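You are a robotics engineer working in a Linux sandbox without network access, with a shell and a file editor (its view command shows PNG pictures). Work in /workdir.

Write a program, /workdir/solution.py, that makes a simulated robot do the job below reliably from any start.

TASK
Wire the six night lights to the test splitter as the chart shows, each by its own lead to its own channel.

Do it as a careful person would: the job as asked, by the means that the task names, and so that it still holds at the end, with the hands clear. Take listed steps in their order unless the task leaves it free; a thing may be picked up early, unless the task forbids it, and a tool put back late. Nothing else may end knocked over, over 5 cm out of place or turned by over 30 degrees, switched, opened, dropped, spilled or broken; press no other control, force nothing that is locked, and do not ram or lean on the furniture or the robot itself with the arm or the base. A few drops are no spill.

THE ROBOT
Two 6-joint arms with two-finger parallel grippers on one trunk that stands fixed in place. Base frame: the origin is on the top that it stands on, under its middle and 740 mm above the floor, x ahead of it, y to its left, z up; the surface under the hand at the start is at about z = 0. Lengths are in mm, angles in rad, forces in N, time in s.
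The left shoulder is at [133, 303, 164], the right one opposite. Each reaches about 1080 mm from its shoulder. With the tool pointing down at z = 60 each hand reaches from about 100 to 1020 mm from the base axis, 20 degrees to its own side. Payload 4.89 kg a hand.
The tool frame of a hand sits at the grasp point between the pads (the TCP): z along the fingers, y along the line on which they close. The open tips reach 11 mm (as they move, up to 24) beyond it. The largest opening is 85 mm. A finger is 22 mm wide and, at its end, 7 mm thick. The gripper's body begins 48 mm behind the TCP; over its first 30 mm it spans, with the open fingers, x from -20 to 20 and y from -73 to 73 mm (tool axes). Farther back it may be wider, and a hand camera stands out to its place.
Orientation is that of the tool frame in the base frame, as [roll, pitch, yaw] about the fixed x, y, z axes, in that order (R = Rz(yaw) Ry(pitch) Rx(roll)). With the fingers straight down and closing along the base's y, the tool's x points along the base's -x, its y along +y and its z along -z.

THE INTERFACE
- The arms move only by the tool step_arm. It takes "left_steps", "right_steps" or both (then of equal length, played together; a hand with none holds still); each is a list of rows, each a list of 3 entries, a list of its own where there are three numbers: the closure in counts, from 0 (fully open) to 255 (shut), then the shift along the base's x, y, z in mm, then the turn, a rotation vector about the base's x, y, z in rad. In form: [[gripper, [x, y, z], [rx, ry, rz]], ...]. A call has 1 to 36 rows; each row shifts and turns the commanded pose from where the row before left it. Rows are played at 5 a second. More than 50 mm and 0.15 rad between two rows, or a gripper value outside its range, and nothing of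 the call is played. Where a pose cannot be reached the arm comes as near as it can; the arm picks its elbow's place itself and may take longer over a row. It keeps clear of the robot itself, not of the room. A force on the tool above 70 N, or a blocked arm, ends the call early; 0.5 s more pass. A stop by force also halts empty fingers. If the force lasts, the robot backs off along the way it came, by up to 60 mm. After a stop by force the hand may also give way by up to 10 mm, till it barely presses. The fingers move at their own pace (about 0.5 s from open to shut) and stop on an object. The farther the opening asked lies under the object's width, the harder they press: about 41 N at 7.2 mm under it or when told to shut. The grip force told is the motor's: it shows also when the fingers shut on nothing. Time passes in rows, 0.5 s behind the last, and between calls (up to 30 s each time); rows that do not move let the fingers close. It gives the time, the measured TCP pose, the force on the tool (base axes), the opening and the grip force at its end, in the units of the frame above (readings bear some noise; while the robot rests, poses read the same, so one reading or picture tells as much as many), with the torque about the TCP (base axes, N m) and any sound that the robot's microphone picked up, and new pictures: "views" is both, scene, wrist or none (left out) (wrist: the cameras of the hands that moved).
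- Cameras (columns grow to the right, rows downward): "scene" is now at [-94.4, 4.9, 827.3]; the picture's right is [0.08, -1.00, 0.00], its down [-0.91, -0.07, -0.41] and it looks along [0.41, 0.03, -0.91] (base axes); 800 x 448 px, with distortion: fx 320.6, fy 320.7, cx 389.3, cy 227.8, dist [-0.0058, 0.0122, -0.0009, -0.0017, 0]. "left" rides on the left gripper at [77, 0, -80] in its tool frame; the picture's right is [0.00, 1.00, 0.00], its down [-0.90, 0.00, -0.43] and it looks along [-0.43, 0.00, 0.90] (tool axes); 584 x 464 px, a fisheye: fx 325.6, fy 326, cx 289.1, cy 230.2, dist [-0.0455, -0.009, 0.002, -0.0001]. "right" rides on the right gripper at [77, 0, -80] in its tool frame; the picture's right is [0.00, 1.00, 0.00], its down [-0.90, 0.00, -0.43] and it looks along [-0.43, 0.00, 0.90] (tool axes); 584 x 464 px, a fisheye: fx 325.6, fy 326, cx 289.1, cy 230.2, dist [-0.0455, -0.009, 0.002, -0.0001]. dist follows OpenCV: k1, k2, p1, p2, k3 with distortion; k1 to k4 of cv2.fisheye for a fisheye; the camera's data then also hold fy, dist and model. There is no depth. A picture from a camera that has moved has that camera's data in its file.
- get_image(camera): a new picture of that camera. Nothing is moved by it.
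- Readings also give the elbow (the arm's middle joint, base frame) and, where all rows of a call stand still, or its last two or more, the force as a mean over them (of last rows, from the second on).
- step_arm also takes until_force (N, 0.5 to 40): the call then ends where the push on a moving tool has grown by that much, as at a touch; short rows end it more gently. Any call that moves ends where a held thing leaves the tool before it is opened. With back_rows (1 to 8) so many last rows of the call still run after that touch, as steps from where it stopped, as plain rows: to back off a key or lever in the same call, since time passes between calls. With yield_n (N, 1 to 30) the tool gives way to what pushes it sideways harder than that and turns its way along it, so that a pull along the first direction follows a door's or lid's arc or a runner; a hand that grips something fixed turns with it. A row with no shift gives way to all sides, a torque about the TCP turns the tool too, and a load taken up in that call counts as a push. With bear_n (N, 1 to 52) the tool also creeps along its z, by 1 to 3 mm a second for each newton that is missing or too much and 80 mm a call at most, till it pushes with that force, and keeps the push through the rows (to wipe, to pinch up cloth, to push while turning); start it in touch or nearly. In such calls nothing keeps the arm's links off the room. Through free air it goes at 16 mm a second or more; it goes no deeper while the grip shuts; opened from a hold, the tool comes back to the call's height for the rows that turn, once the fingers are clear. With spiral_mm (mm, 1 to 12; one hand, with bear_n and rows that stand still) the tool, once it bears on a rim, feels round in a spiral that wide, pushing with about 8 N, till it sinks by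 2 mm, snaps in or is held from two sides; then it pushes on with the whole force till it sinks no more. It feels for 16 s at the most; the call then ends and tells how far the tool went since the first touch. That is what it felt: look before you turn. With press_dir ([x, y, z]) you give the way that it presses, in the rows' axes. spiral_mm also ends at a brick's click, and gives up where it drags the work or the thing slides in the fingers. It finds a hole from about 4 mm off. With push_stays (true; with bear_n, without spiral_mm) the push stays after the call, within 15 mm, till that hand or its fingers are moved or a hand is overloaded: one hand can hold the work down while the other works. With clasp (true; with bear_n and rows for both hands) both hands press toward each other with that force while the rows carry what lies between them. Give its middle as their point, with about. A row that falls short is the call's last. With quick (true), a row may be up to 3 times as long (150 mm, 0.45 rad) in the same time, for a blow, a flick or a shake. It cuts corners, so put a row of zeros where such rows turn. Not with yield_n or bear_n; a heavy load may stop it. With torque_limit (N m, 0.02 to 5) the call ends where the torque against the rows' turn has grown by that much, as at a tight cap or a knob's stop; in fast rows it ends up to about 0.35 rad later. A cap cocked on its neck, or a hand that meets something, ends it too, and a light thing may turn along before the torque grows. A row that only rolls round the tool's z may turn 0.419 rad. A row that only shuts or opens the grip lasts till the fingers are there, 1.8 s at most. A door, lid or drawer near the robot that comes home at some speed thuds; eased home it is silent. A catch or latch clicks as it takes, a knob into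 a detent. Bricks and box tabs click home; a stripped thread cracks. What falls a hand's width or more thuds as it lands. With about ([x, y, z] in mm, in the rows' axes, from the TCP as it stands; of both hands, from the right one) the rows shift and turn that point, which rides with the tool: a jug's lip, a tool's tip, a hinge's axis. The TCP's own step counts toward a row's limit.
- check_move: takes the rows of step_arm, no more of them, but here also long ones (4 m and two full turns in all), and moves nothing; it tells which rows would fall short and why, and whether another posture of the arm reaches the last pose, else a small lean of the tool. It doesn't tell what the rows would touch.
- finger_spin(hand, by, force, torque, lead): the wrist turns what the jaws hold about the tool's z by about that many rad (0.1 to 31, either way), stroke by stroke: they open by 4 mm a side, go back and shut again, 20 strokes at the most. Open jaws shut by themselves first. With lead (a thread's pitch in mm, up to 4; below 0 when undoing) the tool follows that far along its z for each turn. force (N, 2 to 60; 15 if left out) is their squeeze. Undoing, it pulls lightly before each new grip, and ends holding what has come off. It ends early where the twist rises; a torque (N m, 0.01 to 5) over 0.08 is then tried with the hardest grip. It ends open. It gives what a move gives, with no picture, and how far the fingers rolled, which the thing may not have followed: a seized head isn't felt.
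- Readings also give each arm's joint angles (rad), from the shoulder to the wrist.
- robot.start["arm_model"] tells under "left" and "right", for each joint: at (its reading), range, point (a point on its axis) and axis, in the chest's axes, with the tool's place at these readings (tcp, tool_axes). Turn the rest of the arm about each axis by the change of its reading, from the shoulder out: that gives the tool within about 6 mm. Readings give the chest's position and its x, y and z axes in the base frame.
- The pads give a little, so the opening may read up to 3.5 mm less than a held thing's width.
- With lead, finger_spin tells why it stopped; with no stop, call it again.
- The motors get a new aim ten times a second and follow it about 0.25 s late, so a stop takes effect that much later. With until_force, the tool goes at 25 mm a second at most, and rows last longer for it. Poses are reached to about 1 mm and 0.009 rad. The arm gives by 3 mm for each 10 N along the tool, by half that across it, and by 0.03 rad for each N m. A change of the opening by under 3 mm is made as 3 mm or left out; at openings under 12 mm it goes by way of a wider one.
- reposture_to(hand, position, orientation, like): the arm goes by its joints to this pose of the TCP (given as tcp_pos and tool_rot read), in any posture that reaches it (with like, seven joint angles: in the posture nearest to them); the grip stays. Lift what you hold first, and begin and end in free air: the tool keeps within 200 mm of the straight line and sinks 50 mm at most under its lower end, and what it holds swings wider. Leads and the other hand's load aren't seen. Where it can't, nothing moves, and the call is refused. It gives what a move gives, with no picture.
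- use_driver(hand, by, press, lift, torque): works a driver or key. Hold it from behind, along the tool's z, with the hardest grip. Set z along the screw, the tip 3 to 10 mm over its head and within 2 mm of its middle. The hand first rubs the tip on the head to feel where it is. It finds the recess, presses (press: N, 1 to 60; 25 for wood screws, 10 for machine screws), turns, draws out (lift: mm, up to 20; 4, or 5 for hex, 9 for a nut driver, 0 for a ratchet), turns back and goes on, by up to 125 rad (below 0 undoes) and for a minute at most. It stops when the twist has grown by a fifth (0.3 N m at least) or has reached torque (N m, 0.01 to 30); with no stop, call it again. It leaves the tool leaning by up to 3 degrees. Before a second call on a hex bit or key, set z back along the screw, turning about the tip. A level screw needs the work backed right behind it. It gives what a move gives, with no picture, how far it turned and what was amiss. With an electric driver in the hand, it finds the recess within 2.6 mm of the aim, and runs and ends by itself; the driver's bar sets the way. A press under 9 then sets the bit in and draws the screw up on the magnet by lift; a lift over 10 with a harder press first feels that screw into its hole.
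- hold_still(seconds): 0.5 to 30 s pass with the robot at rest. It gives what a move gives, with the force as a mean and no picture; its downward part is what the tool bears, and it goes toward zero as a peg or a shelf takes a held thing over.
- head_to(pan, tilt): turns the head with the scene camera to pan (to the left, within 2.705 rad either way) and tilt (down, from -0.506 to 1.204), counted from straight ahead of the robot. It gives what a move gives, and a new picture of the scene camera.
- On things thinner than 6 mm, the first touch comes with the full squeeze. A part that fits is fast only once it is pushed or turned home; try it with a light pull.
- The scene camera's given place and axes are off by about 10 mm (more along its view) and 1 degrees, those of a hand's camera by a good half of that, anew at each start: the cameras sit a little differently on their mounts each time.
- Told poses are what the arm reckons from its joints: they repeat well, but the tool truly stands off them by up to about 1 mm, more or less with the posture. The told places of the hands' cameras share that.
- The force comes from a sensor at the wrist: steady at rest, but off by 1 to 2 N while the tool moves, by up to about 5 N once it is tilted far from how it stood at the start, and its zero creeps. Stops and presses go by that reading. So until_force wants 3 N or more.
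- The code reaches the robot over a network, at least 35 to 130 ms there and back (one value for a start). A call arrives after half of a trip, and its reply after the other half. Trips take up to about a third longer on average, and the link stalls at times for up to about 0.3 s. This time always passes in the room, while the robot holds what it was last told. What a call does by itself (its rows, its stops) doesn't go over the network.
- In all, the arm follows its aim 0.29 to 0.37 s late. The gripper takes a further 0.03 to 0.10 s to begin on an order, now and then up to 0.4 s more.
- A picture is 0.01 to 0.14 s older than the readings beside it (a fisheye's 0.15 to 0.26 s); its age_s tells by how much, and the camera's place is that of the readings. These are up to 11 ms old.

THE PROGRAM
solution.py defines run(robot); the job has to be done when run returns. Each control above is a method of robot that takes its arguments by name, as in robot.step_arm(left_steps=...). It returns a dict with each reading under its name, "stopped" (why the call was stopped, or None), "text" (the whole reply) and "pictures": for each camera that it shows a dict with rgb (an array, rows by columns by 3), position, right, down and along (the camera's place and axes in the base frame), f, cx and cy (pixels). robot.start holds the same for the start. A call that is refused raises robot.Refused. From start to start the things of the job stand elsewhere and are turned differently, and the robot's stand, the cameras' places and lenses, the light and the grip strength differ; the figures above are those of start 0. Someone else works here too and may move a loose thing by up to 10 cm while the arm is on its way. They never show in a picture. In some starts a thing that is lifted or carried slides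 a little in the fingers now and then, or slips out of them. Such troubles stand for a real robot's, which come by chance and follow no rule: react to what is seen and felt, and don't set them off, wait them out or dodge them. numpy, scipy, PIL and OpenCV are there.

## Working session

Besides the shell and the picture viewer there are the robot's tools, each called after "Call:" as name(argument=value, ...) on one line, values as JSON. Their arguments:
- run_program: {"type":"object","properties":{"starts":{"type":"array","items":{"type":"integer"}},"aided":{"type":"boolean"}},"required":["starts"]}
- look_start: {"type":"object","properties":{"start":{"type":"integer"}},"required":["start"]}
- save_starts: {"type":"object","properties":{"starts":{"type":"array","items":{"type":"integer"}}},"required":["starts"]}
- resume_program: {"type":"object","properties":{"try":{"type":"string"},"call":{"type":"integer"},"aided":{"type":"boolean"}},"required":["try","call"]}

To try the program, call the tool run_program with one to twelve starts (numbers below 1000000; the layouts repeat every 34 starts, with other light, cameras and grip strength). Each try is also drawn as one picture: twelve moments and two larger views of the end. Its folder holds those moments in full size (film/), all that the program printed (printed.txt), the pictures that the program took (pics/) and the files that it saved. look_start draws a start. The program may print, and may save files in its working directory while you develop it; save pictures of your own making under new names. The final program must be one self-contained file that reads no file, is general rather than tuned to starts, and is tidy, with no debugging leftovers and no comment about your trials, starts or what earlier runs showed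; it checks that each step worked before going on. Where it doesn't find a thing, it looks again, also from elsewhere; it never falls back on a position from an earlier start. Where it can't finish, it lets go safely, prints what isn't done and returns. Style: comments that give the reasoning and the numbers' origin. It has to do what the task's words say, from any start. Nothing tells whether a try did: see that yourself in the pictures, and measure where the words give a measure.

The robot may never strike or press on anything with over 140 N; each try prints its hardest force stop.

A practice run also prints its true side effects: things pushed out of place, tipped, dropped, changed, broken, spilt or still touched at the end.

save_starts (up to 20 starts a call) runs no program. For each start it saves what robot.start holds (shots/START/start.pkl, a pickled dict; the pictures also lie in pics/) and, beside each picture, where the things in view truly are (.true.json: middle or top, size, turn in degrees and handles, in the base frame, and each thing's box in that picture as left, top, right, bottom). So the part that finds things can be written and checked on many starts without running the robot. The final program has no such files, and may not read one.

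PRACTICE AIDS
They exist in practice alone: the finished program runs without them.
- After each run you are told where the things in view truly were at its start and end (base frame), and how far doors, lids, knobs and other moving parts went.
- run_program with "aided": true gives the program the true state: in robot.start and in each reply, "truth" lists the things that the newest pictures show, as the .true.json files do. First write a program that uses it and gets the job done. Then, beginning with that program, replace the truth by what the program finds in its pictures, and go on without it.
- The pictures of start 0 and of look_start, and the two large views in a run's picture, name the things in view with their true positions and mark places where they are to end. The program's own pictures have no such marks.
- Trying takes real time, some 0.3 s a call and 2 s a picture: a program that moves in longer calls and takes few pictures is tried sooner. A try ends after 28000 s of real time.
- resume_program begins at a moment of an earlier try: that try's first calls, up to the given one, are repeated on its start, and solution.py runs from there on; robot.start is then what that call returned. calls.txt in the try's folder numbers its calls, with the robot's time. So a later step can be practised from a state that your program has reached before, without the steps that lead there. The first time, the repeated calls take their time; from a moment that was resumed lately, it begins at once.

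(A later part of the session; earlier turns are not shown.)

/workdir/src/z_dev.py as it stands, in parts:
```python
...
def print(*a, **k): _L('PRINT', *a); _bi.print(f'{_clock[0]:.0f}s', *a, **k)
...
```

View /workdir/v/m1.png

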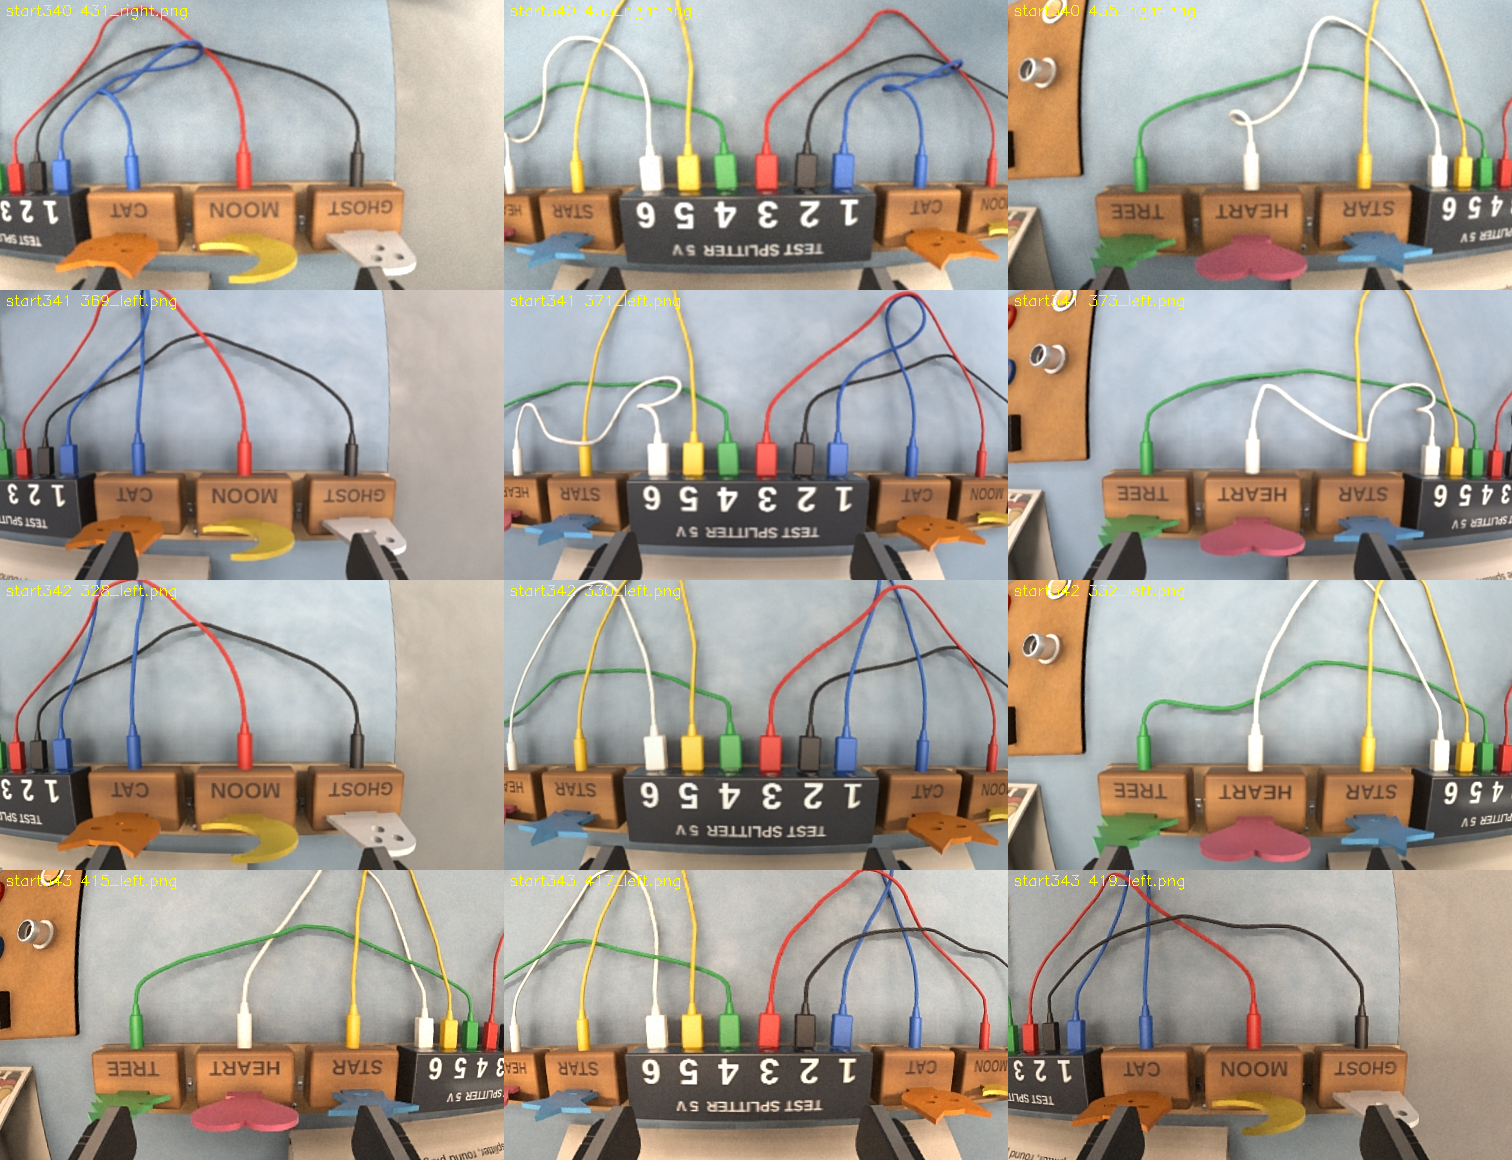

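View /workdir/v/m2.png

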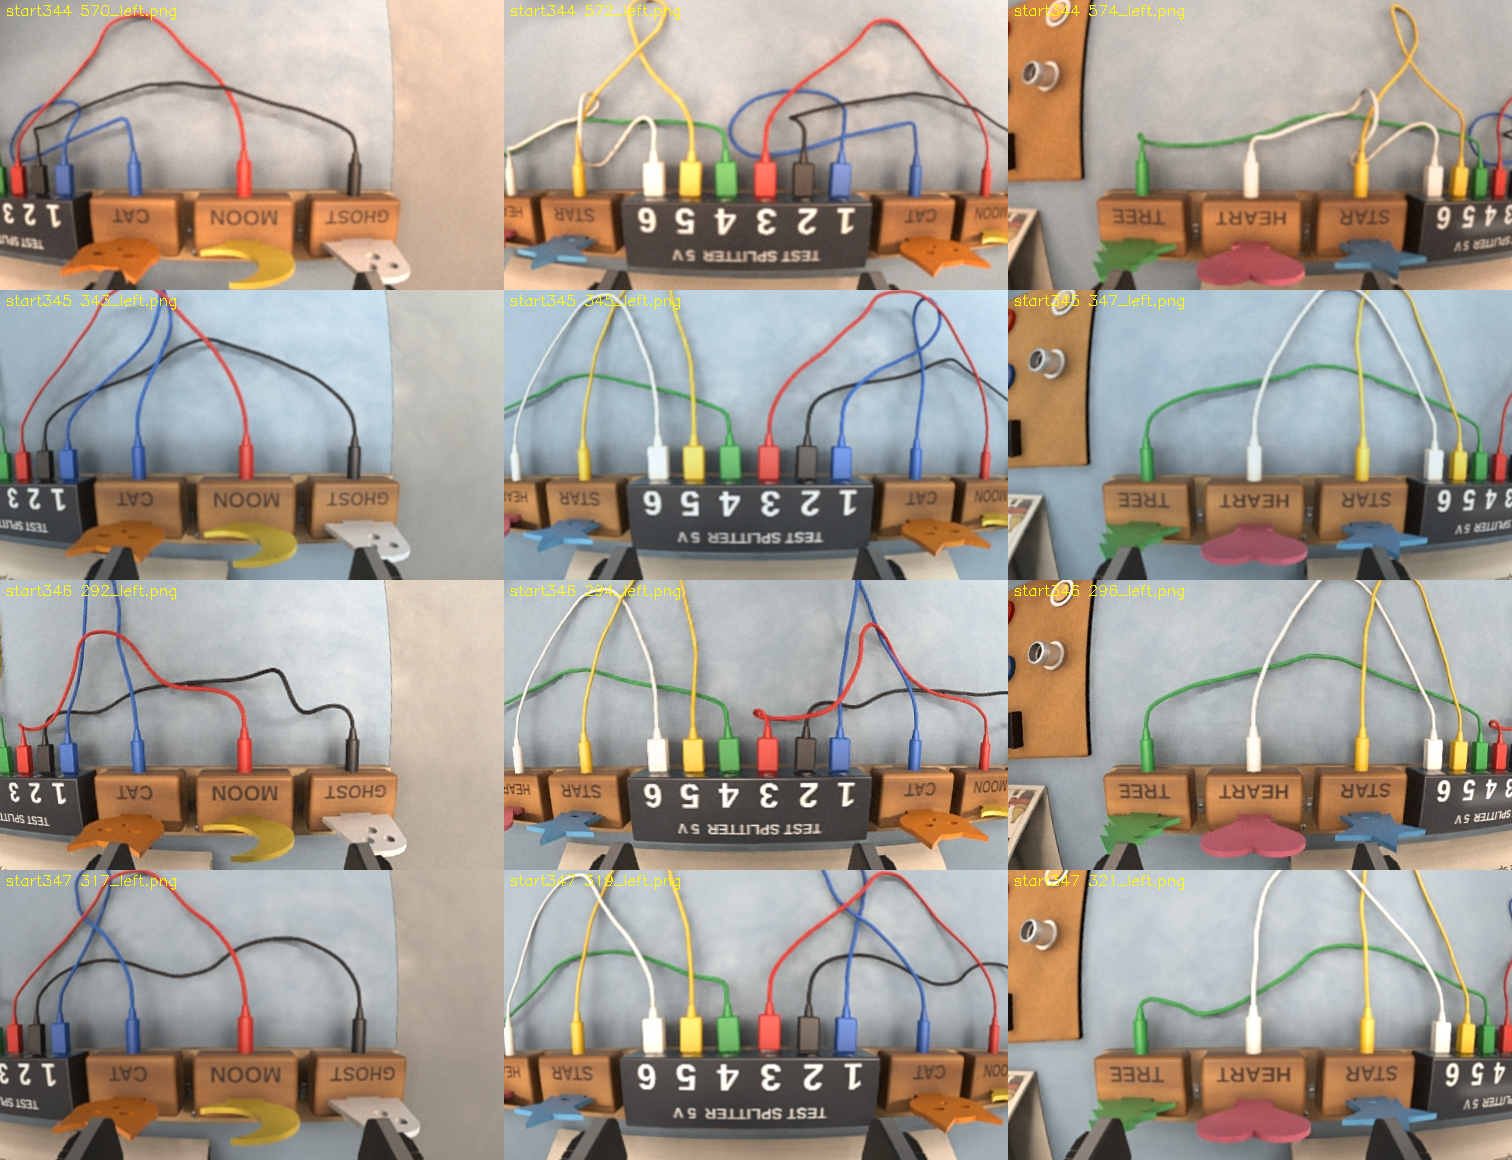

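View /workdir/v/m3.png

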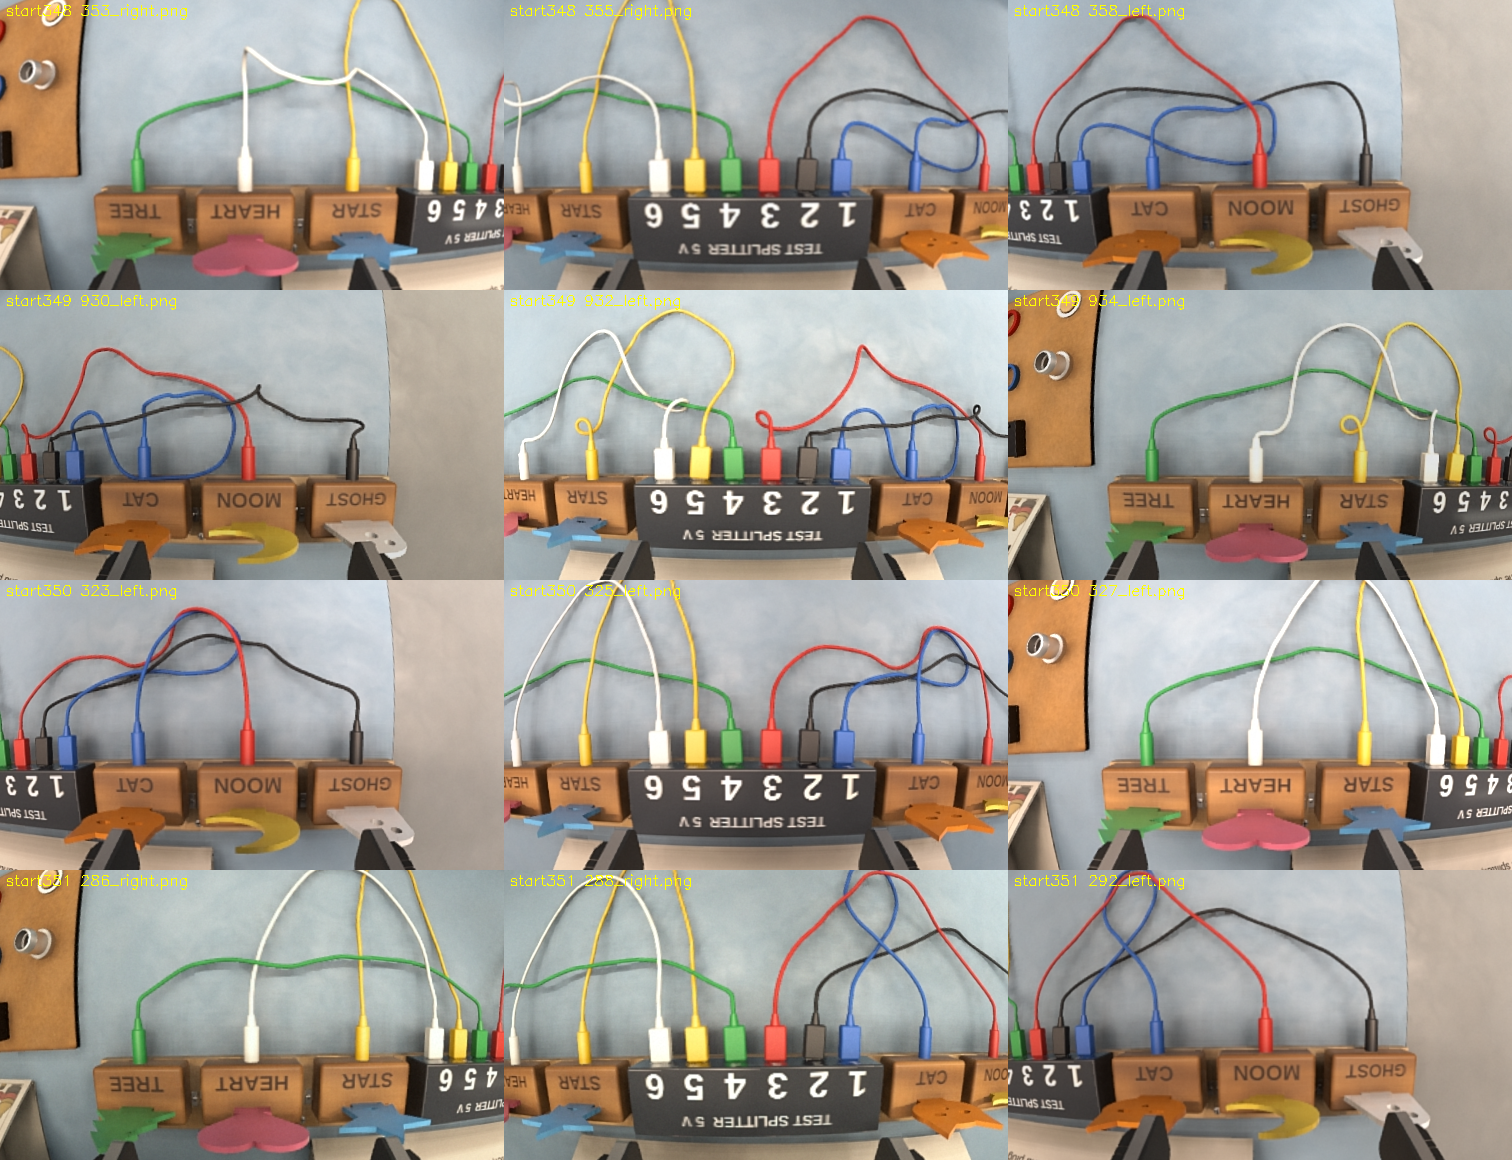

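```bash
cd /workdir && cp solution.py old/final_032.py && cat src/z_dev.py && cat tools/sum.py | head -40; awk '{d=$2-p; p=$2; printf "%s:%s:%.1f ", $1,substr($4,1,1),d}' runs/032_start341/calls.txt | fold -w 200
```

```text
# ---------------------------------------------------------------- development wrapper
import sys as _sys, time as _time, re as _re, pickle as _pickle, traceback as _tb, builtins as _bi
_log = open('log.txt', 'w'); _T = {}; _clock = [0.0]; _n = [0]
np.set_printoptions(precision=2, suppress=True, linewidth=220)
def _L(*a): _bi.print(*a, file=_log, flush=True)
def print(*a, **k): _L('PRINT', *a); _bi.print(f'{_clock[0]:.0f}s', *a, **k)
def _fmt(x):
    if isinstance(x, Hold): return f"<{x.arm.hand} {x.colour} {x.spot.kind if x.spot.plug else 'cord-'+x.spot.kind} ->{x.socket} at {x.pose[:3].round(1)} yaw {np.degrees(x.pose[3]):.0f} tilt {np.degrees(x.pose[4]):.0f} open {x.spot.opening} shift {(x.spot.point-x.spot.plug.centre)@heading(x.spot.yaw) if x.spot.plug else 0:.1f} cost {x.cost:.1f}" + (f" land {x.track.points[-1][:2].round()} tc{x.track.cost:.1f}" if x.track else '') + '>'
    if isinstance(x, Plug):
        t = _T.get(f'{x.colour} {x.kind} plug'); e = ''
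        if t:
            d = x.centre - t['centre']; y = np.radians(t['yaw'] - 90); e = f" err[{d@heading(y):.1f},{d@beside(y):.1f},{np.degrees(wrap(x.yaw-y)):.0f}] z{t['centre'][2]:.0f}"
        return f"<{x.colour} {x.kind} {x.centre[:2].round()} {np.degrees(x.yaw):.0f} s{x.score:.2f}{e}>"
    if isinstance(x, Rail): return f'Rail({x.origin[0]:.2f},{x.origin[1]:.2f},{x.yaw:.5f})'
    if isinstance(x, Arm): return x.hand
    if isinstance(x, (Mat, View, Job, Bench)): return ''
    if isinstance(x, (list, tuple)): return '[' + ' '.join(map(_fmt, x[:6])) + ']'
    if isinstance(x, float): return f'{x:.2f}'
    return str(x).replace('\n', '')[:200]
def _wrap(owner, name, args=True):
    f = owner[name] if isinstance(owner, dict) else getattr(owner, name)
    def g(*a, **k):
        r = f(*a, **k); _L(f'   = {name}', ' '.join(map(_fmt, a)) if args else '', '->', _fmt(r)); return r
    if isinstance(owner, dict): owner[name] = g
    else: setattr(owner, name, g)
_fp = Bench.find_plugs
def _fp2(b, colour):
    r = _fp(b, colour)
    for p in r: p.colour = colour
    return r
Bench.find_plugs = _fp2
for _f in ('find_plugs', 'next_lead'): _wrap(Bench, _f, False)
_wrap(Job, 'plan', False); _wrap(Mat, 'filled'); _wrap(Job, 'press_home')
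class _Cap(BaseException): pass
_CAP = 1700
for _f in ('find_rail', 'fit_rail', 'read_chart', 'find_mount'): _wrap(globals(), _f, False)
class _Spy:
    def __init__(self, robot): self._r = robot; self.start = robot.start; self.Refused = robot.Refused
    def __getattr__(self, name):
        f = getattr(self._r, name)
        def g(**k):
            fr = _sys._getframe(1); names = []; loc = {}
            while fr and len(names) < 6:
                names.append(fr.f_code.co_name)
                for v in ('hold', 'mouth', 'tip', 'seen', 'socket'):
                    if v in fr.f_locals and v not in loc: loc[v] = fr.f_locals[v]
                fr = fr.f_back
            if _clock[0] > _CAP: raise _Cap()
            if _MODE == 'weak' and 'push' in names and 'plug_in' in names and k.get('until_force', 0) > 8 and _n[0] < 130: k['until_force'] = 8
            if name == 'step_arm' and 'work_fingers' in names and 'take' in names: k['views'] = 'wrist'
            r = f(**k); _n[0] += 1; _clock[0] = r.get('clock', _clock[0])
            for t in r.get('truth') or []: _T[t['name']] = t
            who = '<'.join(n for n in names if n not in ('play', 'g', 'step', 'wire', 'run', '_run', 'advance', '<genexpr>', '<module>', '_run_code', '_run_module_as_main'))
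            if name == 'check_move':
                if 'fall short' in r['text']: _L(f'#{_n[0]} check', who, _re.search(r'\(row.*?;', r['text'] + '(row ?;').group(0))
                return r
            h = 'left' if 'left_steps' in k else 'right'
            p = np.array(r[h + '_tcp_pos']); R = Rotation.from_euler('xyz', r[h + '_tool_rot'])
            s = f"#{_n[0]} {_clock[0]:.1f}s {who} {h[0]} {p} F{np.array(r[h+'_ft_force'])} w{r[h+'_width']}"
            if 'until_force' in k: s += f" uf{k['until_force']}"
            if r.get('stopped'): s += ' STOP' + ('' if 'as much as was asked' in r['stopped'] else ' !!' + r['stopped'])
            if 'out of reach' in r['text']: s += ' !!REACH ' + _re.search('out of reach.*', r['text']).group(0)[40:]
            if r.get('heard'): s += f" HEARD {r['heard']}"
            if 'mouth' in loc and loc.get('hold') and loc['hold'].tip is not None and norm(p - loc['mouth']) < 80:
                s += f" tip{p + R.apply(loc['hold'].tip) - loc['mouth']} rot{np.degrees((R * tool_axes(0, loc['hold'].tilt).inv()).as_rotvec()).round(1)}"
            if r.get('pictures'):
                s += ' PIC'
                if loc.get('hold') and loc['hold'].spot.plug and r[h + '_width'] < 30:
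                    pl = loc['hold']; t = next((t for t in r.get('truth') or [] if t['name'] == f'{pl.colour} {pl.spot.kind} plug'), None)
                    if t: s += f" inhand{R.inv().apply(t['centre'] - p).round(1)} tilt{t['tilt']}"
            _L(s); return r
        return g
_fs = find_socket
def find_socket(view, rail, socket, reach):
    r = _fs(view, rail, socket, reach)
    if reach > 4:
        st = np.arange(-reach, reach, FACE_STEP)
        _L('   = find_socket', socket, None if r is None else (r - rail.point(SOCKET_U[socket], 0, SOCKET_Z))[:2], round(float(face_match(view, rail, SOCKET_U[socket] + st, SOCKET_Z + st, socket < 6).max()), 2), _fmt(rail))
    return r
_run = run
_MODES = {}; _MODE = None
_step = Job.step; _done = []
def _devstep(job):
    b = job.bench
    if _MODE == 'yank' and b and len(b.fast) == 4 and not _done:
        _done.append(1); s = min(b.fast); arm = next(a for a in job.by_turn() if serves(a, job.rail, s))
        h = b.seated_hold(arm, s); job.look_from(arm, h.hover); job.take(h); arm.move(arm.shifted(-40 * heading(job.rail.yaw)), step=5); job.let_go(arm); print('yanked', s)
    return _step(job)
Job.step = _devstep
def run(robot):
    global _MODE, _CAP
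    _MODE = _MODES.get(robot.start['right_tcp_pos'][0]); pass
    try: _run(_Spy(robot))
    except _Cap: print('CAP')
    except Exception: _L(_tb.format_exc()); raise
"""sum.py run [from_s to_s]: one line per take"""
import sys,re
run=sys.argv[1];lo=float(sys.argv[2]) if len(sys.argv)>2 else 0;hi=float(sys.argv[3]) if len(sys.argv)>3 else 1e9
t=0;plan='';looks=0;cur=None;out=[]
for l in open(f'/workdir/runs/{run}/log.txt'):
    l=l.rstrip()
    m=re.match(r'#(\d+) ([\d.]+)s',l)
    if m: t=float(m.group(2));n=int(m.group(1))
    if not lo<=t<=hi: continue
    if '= plan' in l: plan=l.split('-> ',1)[1]
    if ' PIC' in l and 'look_from' in l: looks+=1
    if l.startswith('#') and 'work_fingers<take' in l:
        ih=re.search(r'w[\d.]+ PIC.*',l).group(0).replace(' PIC','')
        out.append(f"#{n} {t:.0f}s L{looks} {re.sub(r' open .* cost',' c',plan)} {ih}");looks=0
    elif l.startswith('#') and 'push<plug_in' in l and ' uf' in l and out:
        d=re.search(r'tip\[ *(\S+)',l);out[-1]+=f" |{re.search(r'uf(\d+)',l).group(1)}:{float(d.group(1)) if d else 0:.1f}"+('*' if 'snap' in l else '')+('POP' if 'pop' in l else '')
    elif l.startswith('#') and 'press_flat' in l and out and ('feel<' in l or 'work_f' in l):
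        m=re.search(r' [lr] \[.* (\S+) *\] F.* w([\d.]+)',l);out[-1]+=f" ~{'P' if 'press<' in l else 'f' if 'feel<' in l else 'w'}z{m.group(1)}/{m.group(2)}"+('S' if 'STOP' in l else '')+('!!' if '!!' in l else '')
    elif l.startswith('PRINT') or '!!' in l or ('HEARD' in l) or 'Error' in l: out.append(f'    {t:.0f}s '+l[:230])
print('\n'.join(out))
1:s:5.3 2:s:4.5 3:h:1.3 4:c:1.3 5:s:6.4 6:c:1.9 7:s:2.3 8:s:9.3 9:c:0.1 10:c:0.0 11:c:0.1 12:s:5.7 13:c:1.7 14:c:0.1 15:s:1.5 16:s:1.9 17:s:1.3 18:s:25.3 19:s:4.8 20:s:1.1 21:s:2.3 22:s:1.3 23:s:2.4 2
4:s:2.1 25:s:2.0 26:s:1.8 27:s:1.1 28:c:0.0 29:s:2.3 30:c:4.5 31:c:0.1 32:c:0.0 33:s:3.7 34:c:1.7 35:c:0.0 36:s:1.3 37:s:2.0 38:s:1.3 39:s:44.7 40:s:4.7 41:s:1.4 42:s:2.3 43:s:1.3 44:s:2.0 45:s:2.9 46
:s:1.3 47:s:1.1 48:c:0.0 49:s:2.3 50:c:4.1 51:c:0.0 52:c:0.1 53:s:2.5 54:s:1.8 55:s:1.9 56:s:1.3 57:s:1.7 58:s:30.7 59:s:4.7 60:s:1.2 61:s:2.3 62:s:1.3 63:s:2.4 64:s:2.1 65:s:2.5 66:s:1.3 67:s:1.1 68:
c:0.1 69:s:2.3 70:c:4.4 71:c:0.1 72:c:0.0 73:s:3.3 74:c:0.9 75:c:0.0 76:s:1.5 77:s:1.9 78:s:1.4 79:s:1.1 80:s:0.9 81:s:1.5 82:s:2.7 83:s:1.2 84:s:3.3 85:s:6.3 86:s:2.3 87:s:1.4 88:s:2.8 89:s:2.0 90:s:
2.7 91:s:1.3 92:s:1.1 93:c:0.0 94:s:2.1 95:c:3.0 96:c:0.1 97:c:0.0 98:s:3.9 99:c:2.0 100:c:0.0 101:s:1.5 102:s:1.9 103:s:1.3 104:s:38.6 105:s:4.7 106:s:1.0 107:s:2.3 108:s:1.4 109:s:2.7 110:s:1.8 111:
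s:1.8 112:s:1.1 113:c:0.0 114:s:2.1 115:c:2.4 116:c:0.1 117:c:0.0 118:s:3.6 119:c:1.0 120:c:0.1 121:s:1.5 122:s:1.9 123:s:1.4 124:s:3.3 125:s:5.4 126:s:2.3 127:s:1.4 128:s:2.6 129:s:2.1 130:s:2.6 131:
s:1.3 132:s:1.2 133:c:0.0 134:s:2.1 135:c:3.5 136:c:0.1 137:c:0.0 138:s:3.5 139:c:1.4 140:c:0.1 141:s:1.3 142:s:1.9 143:s:1.3 144:s:3.3 145:s:8.9 146:s:2.3 147:s:1.4 148:s:3.0 149:s:2.3 150:s:1.3 151:
s:1.1 152:c:0.1 153:s:2.1 154:s:8.3 155:c:0.0 156:c:0.0 157:c:0.1 158:s:6.1 159:c:1.8 160:c:0.0 161:s:1.3 162:s:2.0 163:s:1.3 164:s:27.1 165:s:4.7 166:s:1.1 167:s:2.3 168:s:1.3 169:s:2.4 170:s:2.5 171
:s:3.1 172:s:1.3 173:s:1.1 174:c:0.0 175:s:2.3 176:c:2.7 177:c:0.1 178:c:0.0 179:s:3.2 180:c:1.2 181:c:0.1 182:s:1.5 183:s:1.9 184:s:1.3 185:s:3.3 186:s:9.2 187:s:2.3 188:s:1.3 189:s:2.8 190:s:2.5 191
:s:1.3 192:s:1.1 193:c:0.0 194:s:2.2 195:c:2.0 196:c:0.5 197:c:0.1 198:s:4.1 199:c:1.5 200:c:0.4 201:s:1.7 202:s:1.9 203:s:1.3 204:s:3.4 205:s:12.4 206:s:1.1 207:s:1.7 208:s:1.3 209:s:1.3 210:c:0.0 21
1:s:2.2 212:c:1.9 213:c:0.1 214:c:0.0 215:s:2.1 216:c:1.6 217:c:0.1 218:s:1.3 219:s:2.0 220:s:1.3 221:s:1.3 222:s:0.9 223:s:1.5 224:s:2.7 225:s:1.0 226:s:1.1 227:s:28.5 228:s:4.7 229:s:1.1 230:s:2.3 2
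31:s:1.3 232:s:2.7 233:s:2.7 234:s:1.3 235:s:1.1 236:c:0.1 237:s:2.1 238:c:1.5 239:c:0.1 240:c:0.0 241:s:6.3 242:c:1.3 243:c:0.1 244:c:0.0 245:s:6.3 246:s:1.8 247:s:1.9 248:s:1.3 249:s:1.7 250:s:30.8 
251:s:4.7 252:s:1.4 253:s:2.3 254:s:1.4 255:s:2.6 256:s:2.0 257:s:1.8 258:s:1.1 259:c:0.0 260:s:2.1 261:c:1.7 262:c:0.0 263:c:0.0 264:s:5.9 265:c:1.3 266:c:0.0 267:s:1.3 268:s:1.9 269:s:1.4 270:s:1.1 
271:s:0.9 272:s:1.5 273:s:3.1 274:s:0.9 275:s:1.3 276:s:3.4 277:s:12.4 278:s:2.6 279:s:1.3 280:s:2.6 281:s:2.4 282:s:2.9 283:s:1.3 284:s:1.1 285:c:0.1 286:s:2.1 287:s:6.5 288:c:0.1 289:c:0.0 290:c:0.1
 291:s:4.7 292:c:1.5 293:c:0.1 294:c:0.0 295:s:1.3 296:c:1.5 297:c:0.1 298:s:1.5 299:s:1.9 300:s:1.3 301:s:25.4 302:s:4.7 303:s:1.1 304:s:2.4 305:s:1.3 306:s:1.7 307:s:2.2 308:s:2.6 309:s:1.3 310:s:1.
1 311:c:0.1 312:s:2.3 313:c:1.3 314:c:0.0 315:c:0.1 316:s:3.1 317:c:0.8 318:c:0.1 319:s:1.5 320:s:1.9 321:s:1.3 322:s:3.3 323:s:6.1 324:s:2.3 325:s:1.4 326:s:3.1 327:s:2.4 328:s:1.3 329:s:1.1 330:c:0.
0 331:s:1.6 332:c:0.5 333:s:2.3 334:c:0.6 335:s:2.3 
```

```bash
cd /workdir && cat > solution.py <<'EOF'
def run(robot):
    s = robot.start
    print(s.get("stopped"), s.get("heard"))
    for h in ("left", "right"):
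        print(h, s[h + "_tcp_pos"], s[h + "_ft_force"], s[h + "_width"])
EOF
```

```text
(no output)
```

Call:
resume_program(try="032_start341", call=224)

```text
start 341: the program ran to its end; ended at 590 s after 0 calls; force stops 1, the hardest at 70 N; side effects: nl lead white b is still touched; picture: runs/033_start341/film.png
truly, at the start (base frame, mm): black lead middle [309.0, 411.0, 2.0]; black flat plug middle [317.0, 528.0, 6.0], turned 166.0 degrees; black round plug middle [356.0, 518.0, 6.0], turned 166.0 degrees; red lead middle [160.0, 619.0, 2.0]; red flat plug middle [173.0, 736.0, 6.0], turned 164.0 degrees; red round plug middle [211.0, 725.0, 6.0], turned 164.0 degrees; blue lead middle [410.0, 143.0, 2.0]; blue flat plug middle [368.0, 251.0, 6.0], turned -166.0 degrees; blue round plug middle [407.0, 261.0, 6.0], turned -166.0 degrees; yellow lead middle [172.0, 178.0, 2.0]; yellow flat plug middle [203.0, 291.0, 6.0], turned 155.0 degrees; yellow round plug middle [240.0, 274.0, 6.0], turned 155.0 degrees; white lead middle [236.0, 357.0, 3.0]; white flat plug middle [191.0, 455.0, 6.0], turned -164.0 degrees; white round plug middle [229.0, 466.0, 6.0], turned -164.0 degrees; green lead middle [342.0, 615.0, 2.0]
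truly, at the end (base frame, mm): black lead middle [357.0, 620.0, 20.0]; black flat plug middle [431.0, 476.0, 33.0], turned 91.0 degrees; black round plug middle [431.0, 768.0, 33.0], turned -90.0 degrees; red lead middle [160.0, 619.0, 2.0]; red flat plug middle [173.0, 736.0, 6.0], turned 164.0 degrees; red round plug middle [211.0, 725.0, 6.0], turned 163.0 degrees; blue lead middle [320.0, 547.0, 24.0]; blue flat plug middle [430.0, 507.0, 33.0], turned 90.0 degrees; blue round plug middle [431.0, 582.0, 33.0], turned -89.0 degrees; yellow lead middle [320.0, 328.0, 14.0]; yellow flat plug middle [431.0, 383.0, 33.0], turned 91.0 degrees; yellow round plug middle [431.0, 278.0, 33.0], turned 90.0 degrees; white lead middle [263.0, 249.0, 6.0]; white flat plug middle [165.0, 406.0, 6.0], turned 13.0 degrees; white round plug middle [326.0, 136.0, 6.0], turned -86.0 degrees; green lead middle [370.0, 255.0, 14.0]
None None
left [-283.8, 709.6, 380.4] [0.5, 0.8, 0.3] 85.3
right [324.0, 135.8, 24.4] [-2.0, -4.4, 23.6] 11.6
```

Call:
resume_program(try="032_start341", call=82)

```text
start 341: the program ran to its end; ended at 255 s after 0 calls; force stops 1, the hardest at 70 N; side effects: nl lead black b is still touched; picture: runs/034_start341/film.png
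truly, at the start (base frame, mm): black lead middle [309.0, 411.0, 2.0]; black flat plug middle [317.0, 528.0, 6.0], turned 166.0 degrees; black round plug middle [356.0, 518.0, 6.0], turned 166.0 degrees; red lead middle [160.0, 619.0, 2.0]; red flat plug middle [173.0, 736.0, 6.0], turned 164.0 degrees; red round plug middle [211.0, 725.0, 6.0], turned 164.0 degrees; blue lead middle [410.0, 143.0, 2.0]; blue flat plug middle [368.0, 251.0, 6.0], turned -166.0 degrees; blue round plug middle [407.0, 261.0, 6.0], turned -166.0 degrees; yellow lead middle [172.0, 178.0, 2.0]; yellow flat plug middle [203.0, 291.0, 6.0], turned 155.0 degrees; yellow round plug middle [240.0, 274.0, 6.0], turned 155.0 degrees; white lead middle [236.0, 357.0, 3.0]; white flat plug middle [191.0, 455.0, 6.0], turned -164.0 degrees; white round plug middle [229.0, 466.0, 6.0], turned -164.0 degrees; green lead middle [342.0, 615.0, 2.0]
truly, at the end (base frame, mm): black lead middle [295.0, 585.0, 13.0]; black flat plug middle [431.0, 476.0, 33.0], turned 90.0 degrees; black round plug middle [266.0, 768.0, 6.0], turned -7.0 degrees; red lead middle [160.0, 619.0, 2.0]; red flat plug middle [173.0, 736.0, 6.0], turned 164.0 degrees; red round plug middle [211.0, 725.0, 6.0], turned 163.0 degrees; blue lead middle [410.0, 143.0, 2.0]; blue flat plug middle [368.0, 251.0, 6.0], turned -166.0 degrees; blue round plug middle [407.0, 261.0, 6.0], turned -166.0 degrees; yellow lead middle [172.0, 178.0, 2.0]; yellow flat plug middle [203.0, 291.0, 6.0], turned 155.0 degrees; yellow round plug middle [240.0, 274.0, 6.0], turned 155.0 degrees; white lead middle [236.0, 357.0, 2.0]; white flat plug middle [191.0, 455.0, 6.0], turned -164.0 degrees; white round plug middle [230.0, 467.0, 6.0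], turned -165.0 degrees; green lead middle [301.0, 323.0, 8.0]
stopped in row 10 (left hand): the force on the tool passed its limit at 70 N (the readings are from after the stop); the commanded pose is now the measured one None
left [266.4, 766.1, 24.1] [-0.6, -0.9, 2.8] 11.6
right [449.6, -645.1, 380.4] [-0.5, 0.0, 0.1] 85.3
```

Call:
resume_program(try="032_start341", call=81)

```text
start 341: the program ran to its end; ended at 252 s after 0 calls; force stops 0; side effects: nl lead black b is still touched; picture: runs/035_start341/film.png
truly, at the start (base frame, mm): black lead middle [309.0, 411.0, 2.0]; black flat plug middle [317.0, 528.0, 6.0], turned 166.0 degrees; black round plug middle [356.0, 518.0, 6.0], turned 166.0 degrees; red lead middle [160.0, 619.0, 2.0]; red flat plug middle [173.0, 736.0, 6.0], turned 164.0 degrees; red round plug middle [211.0, 725.0, 6.0], turned 164.0 degrees; blue lead middle [410.0, 143.0, 2.0]; blue flat plug middle [368.0, 251.0, 6.0], turned -166.0 degrees; blue round plug middle [407.0, 261.0, 6.0], turned -166.0 degrees; yellow lead middle [172.0, 178.0, 2.0]; yellow flat plug middle [203.0, 291.0, 6.0], turned 155.0 degrees; yellow round plug middle [240.0, 274.0, 6.0], turned 155.0 degrees; white lead middle [236.0, 357.0, 3.0]; white flat plug middle [191.0, 455.0, 6.0], turned -164.0 degrees; white round plug middle [229.0, 466.0, 6.0], turned -164.0 degrees; green lead middle [342.0, 615.0, 2.0]
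truly, at the end (base frame, mm): black lead middle [295.0, 585.0, 13.0]; black flat plug middle [431.0, 476.0, 33.0], turned 90.0 degrees; black round plug middle [266.0, 768.0, 6.0], turned -7.0 degrees; red lead middle [160.0, 619.0, 2.0]; red flat plug middle [173.0, 736.0, 6.0], turned 164.0 degrees; red round plug middle [211.0, 725.0, 6.0], turned 163.0 degrees; blue lead middle [410.0, 143.0, 2.0]; blue flat plug middle [368.0, 251.0, 6.0], turned -166.0 degrees; blue round plug middle [407.0, 261.0, 6.0], turned -166.0 degrees; yellow lead middle [172.0, 178.0, 2.0]; yellow flat plug middle [203.0, 291.0, 6.0], turned 155.0 degrees; yellow round plug middle [240.0, 274.0, 6.0], turned 155.0 degrees; white lead middle [236.0, 357.0, 2.0]; white flat plug middle [191.0, 455.0, 6.0], turned -164.0 degrees; white round plug middle [230.0, 467.0, 6.0], turned -165.0 degrees; green lead middle [301.0, 323.0, 8.0]
None None
left [266.4, 765.0, 29.0] [0.1, 0.6, 0.0] 11.6
right [449.7, -645.1, 380.4] [-0.5, 0.0, 0.0] 85.3
```

```bash
cd /workdir && python - <<'EOF'
import glob,re
rows=[]
for f in sorted(glob.glob('runs/0[12-3][0-9]_*/log.txt')):
    L=[l for l in open(f) if l.startswith('#')]
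    for i,l in enumerate(L):
        if 'feel<press<press_flat' in l:
            def g(l):
                m=re.search(r' [lr] \[(.*?)\] F\[(.*?)\] w([\d.]+)',l);return float(m.group(1).split()[2]),float(m.group(2).split()[2]),float(m.group(3))
            try: rows.append((f.split('/')[1],l.split()[0],g(L[i-3]),g(L[i-1]),g(l),'STOP' in l,'!!' in l,g(L[i+1])))
            except Exception as e: pass
print(len(rows))
for r in rows[-70:]: print(*r)
EOF
```

```text
95
019_start59 #281 (25.9, 0.3, 20.4) (30.9, -0.1, 10.8) (29.7, 3.5, 11.2) True False (29.7, -0.4, 20.0)
019_start59 #309 (25.7, 0.8, 24.8) (31.4, -0.8, 16.8) (24.5, 27.1, 16.8) False False (24.3, 1.5, 16.8)
019_start59 #335 (25.9, 0.2, 24.8) (31.8, -0.6, 16.8) (24.4, 28.9, 16.8) False False (24.4, 0.8, 16.8)
019_start59 #363 (25.2, 0.8, 20.4) (32.3, -0.3, 10.4) (29.6, 1.5, 11.6) True False (29.6, 0.1, 20.4)
019_start64 #107 (25.1, 0.1, 20.5) (31.5, 0.0, 11.5) (23.5, 1.3, 11.5) True True (23.5, -0.3, 11.5)
019_start64 #357 (25.4, -0.6, 19.6) (32.0, -0.3, 10.8) (23.8, 25.5, 10.8) False False (23.9, 0.6, 10.8)
019_start64 #379 (25.2, -0.1, 24.8) (31.5, -1.0, 14.7) (23.7, 26.7, 15.2) False False (23.8, 0.4, 14.7)
019_start64 #401 (25.1, -0.8, 24.8) (31.4, -1.2, 14.7) (23.5, 25.1, 14.7) False False (24.1, -0.2, 14.7)
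019_start64 #423 (25.8, -0.2, 24.8) (31.4, -1.0, 14.7) (23.6, 26.5, 15.2) False False (23.7, 0.0, 14.7)
019_start64 #445 (26.1, -0.1, 24.8) (31.4, -1.0, 14.7) (23.7, 25.3, 14.7) False False (23.9, -0.5, 14.7)
019_start64 #467 (25.8, -0.7, 20.5) (32.7, 2.9, 9.7) (23.7, 3.0, 11.5) True True (23.7, -1.1, 11.5)
019_start64 #491 (25.2, -0.4, 24.8) (31.2, -0.6, 17.2) (23.6, 28.3, 16.8) False False (23.7, 0.3, 16.8)
023_start64 #11 (25.0, 0.0, 20.5) (29.0, -0.7, 11.5) (23.5, 23.1, 11.5) False False (24.0, 0.6, 11.5)
023_start64 #24 (25.8, 0.3, 20.5) (28.4, -0.5, 11.5) (23.9, 27.0, 11.5) False False (24.0, -0.1, 11.5)
023_start64 #37 (25.5, 0.2, 20.5) (28.5, -0.3, 11.5) (23.5, 22.5, 11.5) False False (23.7, 0.7, 11.5)
023_start64 #50 (25.2, -0.3, 20.5) (28.4, -0.5, 11.5) (23.9, 25.2, 11.5) False False (24.0, 0.4, 11.5)
023_start64 #63 (25.3, -0.1, 20.5) (28.8, -0.3, 11.5) (23.6, 22.6, 11.5) False False (23.8, 0.7, 11.5)
023_start64 #76 (25.6, -0.2, 20.5) (28.6, -0.7, 11.5) (23.9, 25.2, 11.5) False False (24.0, 0.1, 11.5)
024_start104 #69 (24.8, 0.0, 25.7) (31.6, -0.6, 16.8) (24.2, 29.7, 16.8) False False (24.3, 0.5, 16.8)
024_start104 #163 (25.2, -0.2, 20.5) (28.6, 0.3, 11.9) (24.3, 27.9, 11.6) False False (24.6, 0.8, 11.6)
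024_start104 #234 (28.1, 1.0, 20.5) (27.0, 3.5, 11.9) (24.4, 36.2, 11.6) False False (24.5, 0.3, 11.6)
024_start105 #279 (26.3, 0.4, 24.8) (33.0, -0.1, 16.7) (26.7, 23.9, 16.7) False False (26.5, 2.0, 16.7)
024_start105 #304 (25.8, 0.7, 20.5) (28.4, 0.0, 12.1) (24.7, 31.3, 11.5) False False (24.6, 1.0, 11.5)
024_start107 #314 (24.6, -0.1, 20.0) (29.0, -0.1, 11.5) (28.5, 25.0, 11.5) False False (28.4, 0.8, 11.5)
024_start107 #340 (27.1, -0.4, 21.6) (33.1, -0.3, 17.3) (26.5, 35.6, 17.3) False False (26.3, 0.5, 17.3)
024_start107 #365 (26.8, -0.1, 25.6) (33.6, -0.7, 16.7) (25.5, 30.0, 16.7) False False (25.7, 0.1, 16.7)
024_start107 #388 (27.5, -0.8, 25.6) (32.8, -0.7, 16.7) (25.8, 33.6, 16.7) False False (25.8, 0.2, 16.7)
024_start107 #414 (25.4, -0.2, 20.3) (28.6, -0.6, 11.5) (24.1, 26.6, 11.5) False False (24.0, 1.2, 11.5)
024_start107 #440 (25.9, -0.3, 25.6) (31.3, -0.4, 17.3) (24.1, 25.9, 16.7) False False (23.9, 0.0, 16.7)
024_start107 #492 (26.5, -0.2, 20.3) (29.7, -0.5, 12.1) (25.7, 29.8, 11.5) False False (25.7, 0.6, 11.5)
024_start107 #515 (25.9, -0.2, 20.3) (27.8, 0.0, 12.1) (24.0, 30.0, 11.5) False False (24.1, 0.8, 11.5)
024_start110 #162 (26.1, 0.8, 20.4) (28.1, 0.0, 11.6) (24.2, 19.4, 11.6) False False (24.0, 0.9, 11.6)
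024_start110 #252 (25.3, 0.6, 20.4) (29.2, 0.5, 12.0) (24.2, 26.1, 11.6) False False (24.2, 3.7, 11.6)
024_start110 #279 (25.5, 0.2, 24.8) (31.6, 0.2, 16.8) (24.4, 23.8, 16.8) False False (24.3, 0.8, 16.8)
024_start112 #91 (25.8, 0.9, 20.4) (28.2, 0.3, 12.0) (24.2, 30.3, 11.6) False False (24.4, 1.5, 11.6)
024_start117 #231 (25.9, -0.3, 20.5) (28.8, 0.0, 11.6) (24.1, 22.6, 11.6) False False (23.9, 0.4, 11.6)
024_start117 #258 (26.0, -0.5, 24.8) (31.0, 0.1, 17.3) (24.1, 22.2, 16.7) False False (24.4, -0.2, 16.7)
024_start117 #288 (25.5, -0.4, 24.8) (31.4, -1.1, 17.3) (24.1, 27.6, 16.7) False False (24.2, 0.4, 16.7)
024_start117 #314 (25.8, -0.2, 20.5) (28.6, -0.3, 11.9) (24.3, 29.5, 11.6) False False (24.2, 0.7, 11.6)
024_start120 #79 (25.7, -0.6, 24.7) (31.1, 0.0, 16.8) (24.2, 31.0, 16.8) False False (24.4, 0.1, 16.8)
024_start120 #333 (25.4, 0.1, 24.7) (31.8, -0.3, 16.8) (24.6, 24.6, 16.8) False False (24.9, 0.4, 16.8)
024_start120 #360 (25.4, 0.1, 20.4) (28.6, -0.1, 11.5) (24.8, 25.2, 11.5) False False (24.8, 0.2, 11.5)
024_start120 #387 (26.0, 0.3, 24.7) (31.3, 0.2, 16.8) (24.3, 29.6, 16.8) False False (24.2, 1.3, 16.8)
024_start120 #414 (24.7, 0.4, 20.4) (28.7, -0.3, 11.5) (24.1, 25.7, 11.5) False False (24.5, 0.5, 11.5)
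024_start121 #289 (24.8, 0.4, 24.8) (32.4, -0.4, 16.8) (24.3, 29.0, 16.8) False False (24.4, 1.1, 16.8)
024_start121 #315 (26.1, 0.4, 20.3) (28.0, 0.4, 11.5) (24.2, 31.3, 11.5) False False (24.5, 0.8, 11.5)
031_start102 #181 (25.4, 0.0, 20.4) (28.3, 0.3, 12.0) (24.2, 32.0, 11.5) False False (24.3, -0.3, 11.5)
031_start102 #248 (25.2, 1.1, 20.4) (28.7, 2.4, 11.5) (24.1, 29.2, 11.5) False False (24.2, 1.8, 11.5)
031_start123 #86 (25.2, -0.4, 20.3) (28.2, -0.5, 12.1) (24.3, 32.3, 11.7) False False (24.4, 0.3, 11.7)
031_start124 #212 (25.6, 0.1, 20.4) (28.5, -0.2, 11.9) (24.2, 22.5, 11.6) False False (24.2, 0.5, 11.6)
031_start124 #240 (26.8, 0.0, 25.5) (33.1, 0.0, 16.7) (26.1, 27.3, 16.7) False False (26.4, 0.9, 16.7)
031_start126 #289 (26.9, 1.4, 25.6) (32.9, 0.6, 16.8) (26.2, 33.6, 16.8) False False (26.7, 2.8, 16.8)
031_start126 #316 (25.5, 0.4, 20.4) (28.2, 0.6, 11.6) (24.4, 26.0, 11.6) False False (25.1, 0.5, 11.6)
031_start128 #202 (25.4, 1.5, 20.4) (28.5, 1.0, 12.0) (24.9, 28.4, 11.6) False False (25.0, 2.3, 11.6)
031_start128 #232 (26.5, 1.2, 25.6) (30.7, 0.6, 16.8) (24.9, 34.5, 16.8) False False (24.9, 1.0, 16.8)
031_start128 #300 (25.5, -0.4, 20.4) (28.9, -0.9, 11.6) (24.0, 27.9, 11.6) False False (23.9, 0.6, 11.6)
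031_start129 #92 (25.2, 0.5, 20.5) (28.9, 0.1, 11.5) (24.3, 23.4, 11.5) False False (24.2, 2.6, 11.5)
031_start129 #163 (25.0, 0.7, 24.8) (31.8, 0.2, 16.7) (24.3, 24.3, 16.7) False False (24.4, 1.6, 16.7)
031_start129 #189 (26.2, 0.3, 20.5) (28.2, -0.1, 12.1) (24.2, 27.2, 11.5) False False (24.4, 0.2, 11.5)
031_start130 #158 (25.5, 0.5, 24.8) (31.8, -0.7, 16.7) (24.0, 28.4, 16.7) False False (24.2, 1.0, 16.7)
031_start130 #185 (25.8, -0.4, 20.5) (27.4, 0.2, 11.9) (24.2, 31.1, 11.6) False False (24.9, 0.2, 11.6)
031_start131 #266 (24.9, 0.5, 20.4) (28.1, -0.1, 11.7) (24.7, 29.1, 11.7) False False (25.3, 0.1, 11.7)
031_start131 #292 (25.5, 0.5, 21.9) (31.5, 0.1, 16.8) (24.6, 28.3, 16.8) False False (24.7, 1.4, 16.8)
031_start131 #321 (25.2, 0.6, 20.4) (28.4, 0.6, 11.7) (24.6, 28.6, 11.7) False False (24.7, 0.7, 11.7)
031_start133 #85 (25.8, 0.1, 20.4) (29.2, 0.2, 12.0) (24.7, 31.9, 11.6) False False (24.8, 1.0, 11.6)
031_start133 #158 (25.7, 0.3, 24.8) (31.0, -0.4, 16.8) (24.1, 20.0, 16.8) False False (24.1, 0.3, 16.8)
031_start133 #312 (25.3, 0.2, 24.8) (31.6, -0.1, 17.2) (24.1, 28.3, 16.8) False False (24.3, 1.5, 16.8)
031_start133 #339 (25.3, -0.2, 20.4) (28.3, -0.2, 12.0) (24.3, 29.0, 11.6) False False (24.3, 0.7, 11.6)
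031_start134 #295 (25.4, 0.1, 24.8) (31.7, 0.2, 16.7) (24.1, 30.0, 16.7) False False (24.4, 0.4, 16.7)
031_start277 #100 (25.5, -0.9, 20.4) (28.5, -1.3, 12.0) (24.4, 28.7, 11.6) False False (24.6, 0.6, 11.6)
```

```bash
cd /workdir && cp old/final_032.py solution.py && grep -h -o "passed its limit at [0-9]* N" runs/*/log.txt | sort | uniq -c; grep -H "passed its limit" runs/0[12-3]*/log.txt | cut -c1-220 | tail -20; grep -B6 -A3 "#107 " runs/019_start64/log.txt | cut -c1-200
```

```text
      4 passed its limit at 70 N
      2 passed its limit at 77 N
      2 passed its limit at 87 N
      2 passed its limit at 98 N
runs/013_start25/log.txt:#2 11.1s move<park<get_bearings r [ 299.9 -794.7  380.1] F[ 1.3  2.5 -0.7] w85.2 STOP !!stopped in row 25 (right hand): the force on the tool passed its limit at 70 N (the readings are from after
runs/013_start25/log.txt:<run_path>.Setback: the right arm was stopped: stopped in row 25 (right hand): the force on the tool passed its limit at 70 N (the readings are from after the stop); the commanded pose is now the
runs/014_start13/log.txt:#492 804.1s move r [242.3 159.1 411.7] F[-0.7 -0.6  0.7] w0.0 STOP !!stopped in row 15 (right hand): the force on the tool passed its limit at 77 N (the readings are from after the stop); the com
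runs/014_start13/log.txt:PRINT Trying again: the right arm was stopped: stopped in row 15 (right hand): the force on the tool passed its limit at 77 N (the readings are from after the stop); the commanded pose is now the
runs/014_start17/log.txt:#512 854.9s move l [396.1 185.3  70.4] F[-0.4  1.  -0.9] w1.5 STOP !!stopped in row 4 (left hand): the force on the tool passed its limit at 87 N (the readings are from after the stop); the comma
runs/014_start17/log.txt:PRINT Trying again: the left arm was stopped: stopped in row 4 (left hand): the force on the tool passed its limit at 87 N (the readings are from after the stop); the commanded pose is now the me
runs/014_start30/log.txt:#458 820.0s move l [364.1 226.8 368.6] F[  5.3   3.7 -32.5] w2.0 STOP !!stopped in row 14 (left hand): the force on the tool passed its limit at 98 N (the readings are from after the stop); the c
runs/014_start30/log.txt:PRINT Trying again: the left arm was stopped: stopped in row 14 (left hand): the force on the tool passed its limit at 98 N (the readings are from after the stop); the commanded pose is now the m
runs/019_start11/log.txt:#369 959.1s feel<press<press_flat l [265.6 599.   24.3] F[ 1.3 -0.8  1.5] w11.8 uf40 STOP !!stopped in row 12 (left hand): the force on the tool passed its limit at 70 N (the readings are from af
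runs/019_start64/log.txt:#467 1047.9s feel<press<press_flat l [220.9  36.3  23.7] F[-0.6 -0.1  3. ] w11.5 uf40 STOP !!stopped in row 11 (left hand): the force on the tool passed its limit at 70 N (the readings are from a
#101 295.9s move<take l [327.8 254.7  51.8] F[ 0.  -0.5 -0.3] w20.5
#102 297.9s feel<take l [328.1 255.5  25.3] F[ 0.3  0.1 -0.1] w20.5 uf6
#103 299.3s work_fingers<take l [328.1 255.5  25.1] F[0.3 0.  0.2] w11.5 PIC inhand[-2.  -0.5 19.1] tilt88
#104 300.7s work_fingers<press_flat l [328.1 255.5  25.1] F[0.4 0.2 0.1] w20.5
#105 301.7s move<press_flat l [327.3 255.1  31.6] F[ 0.3 -0.1 -0.2] w20.5
#106 303.3s work_fingers<press_flat l [327.2 255.1  31.5] F[0.3 0.  0. ] w11.5
#107 305.8s feel<press<press_flat l [327.7 255.1  23.5] F[-0.3 -0.2  1.3] w11.5 uf40 STOP !!stopped in row 9 (left hand): the held thing left the tool; the commanded pose is now the measured one
#108 307.1s work_fingers<press_flat l [327.7 255.   23.5] F[-0.1 -0.7 -0.3] w11.5
#109 310.6s move<carry l [327.4 255.1  90.2] F[ 0.  -0.3 -0.4] w11.5 uf9
#110 320.5s move<carry<sight_socket<plug_in l [405.5 468.8  80.1] F[-0.1 -0.6 -0.3] w11.5 uf9 tip[-11.34  -0.58  29.6 ] rot[-0.3  0.1  0.3]
```

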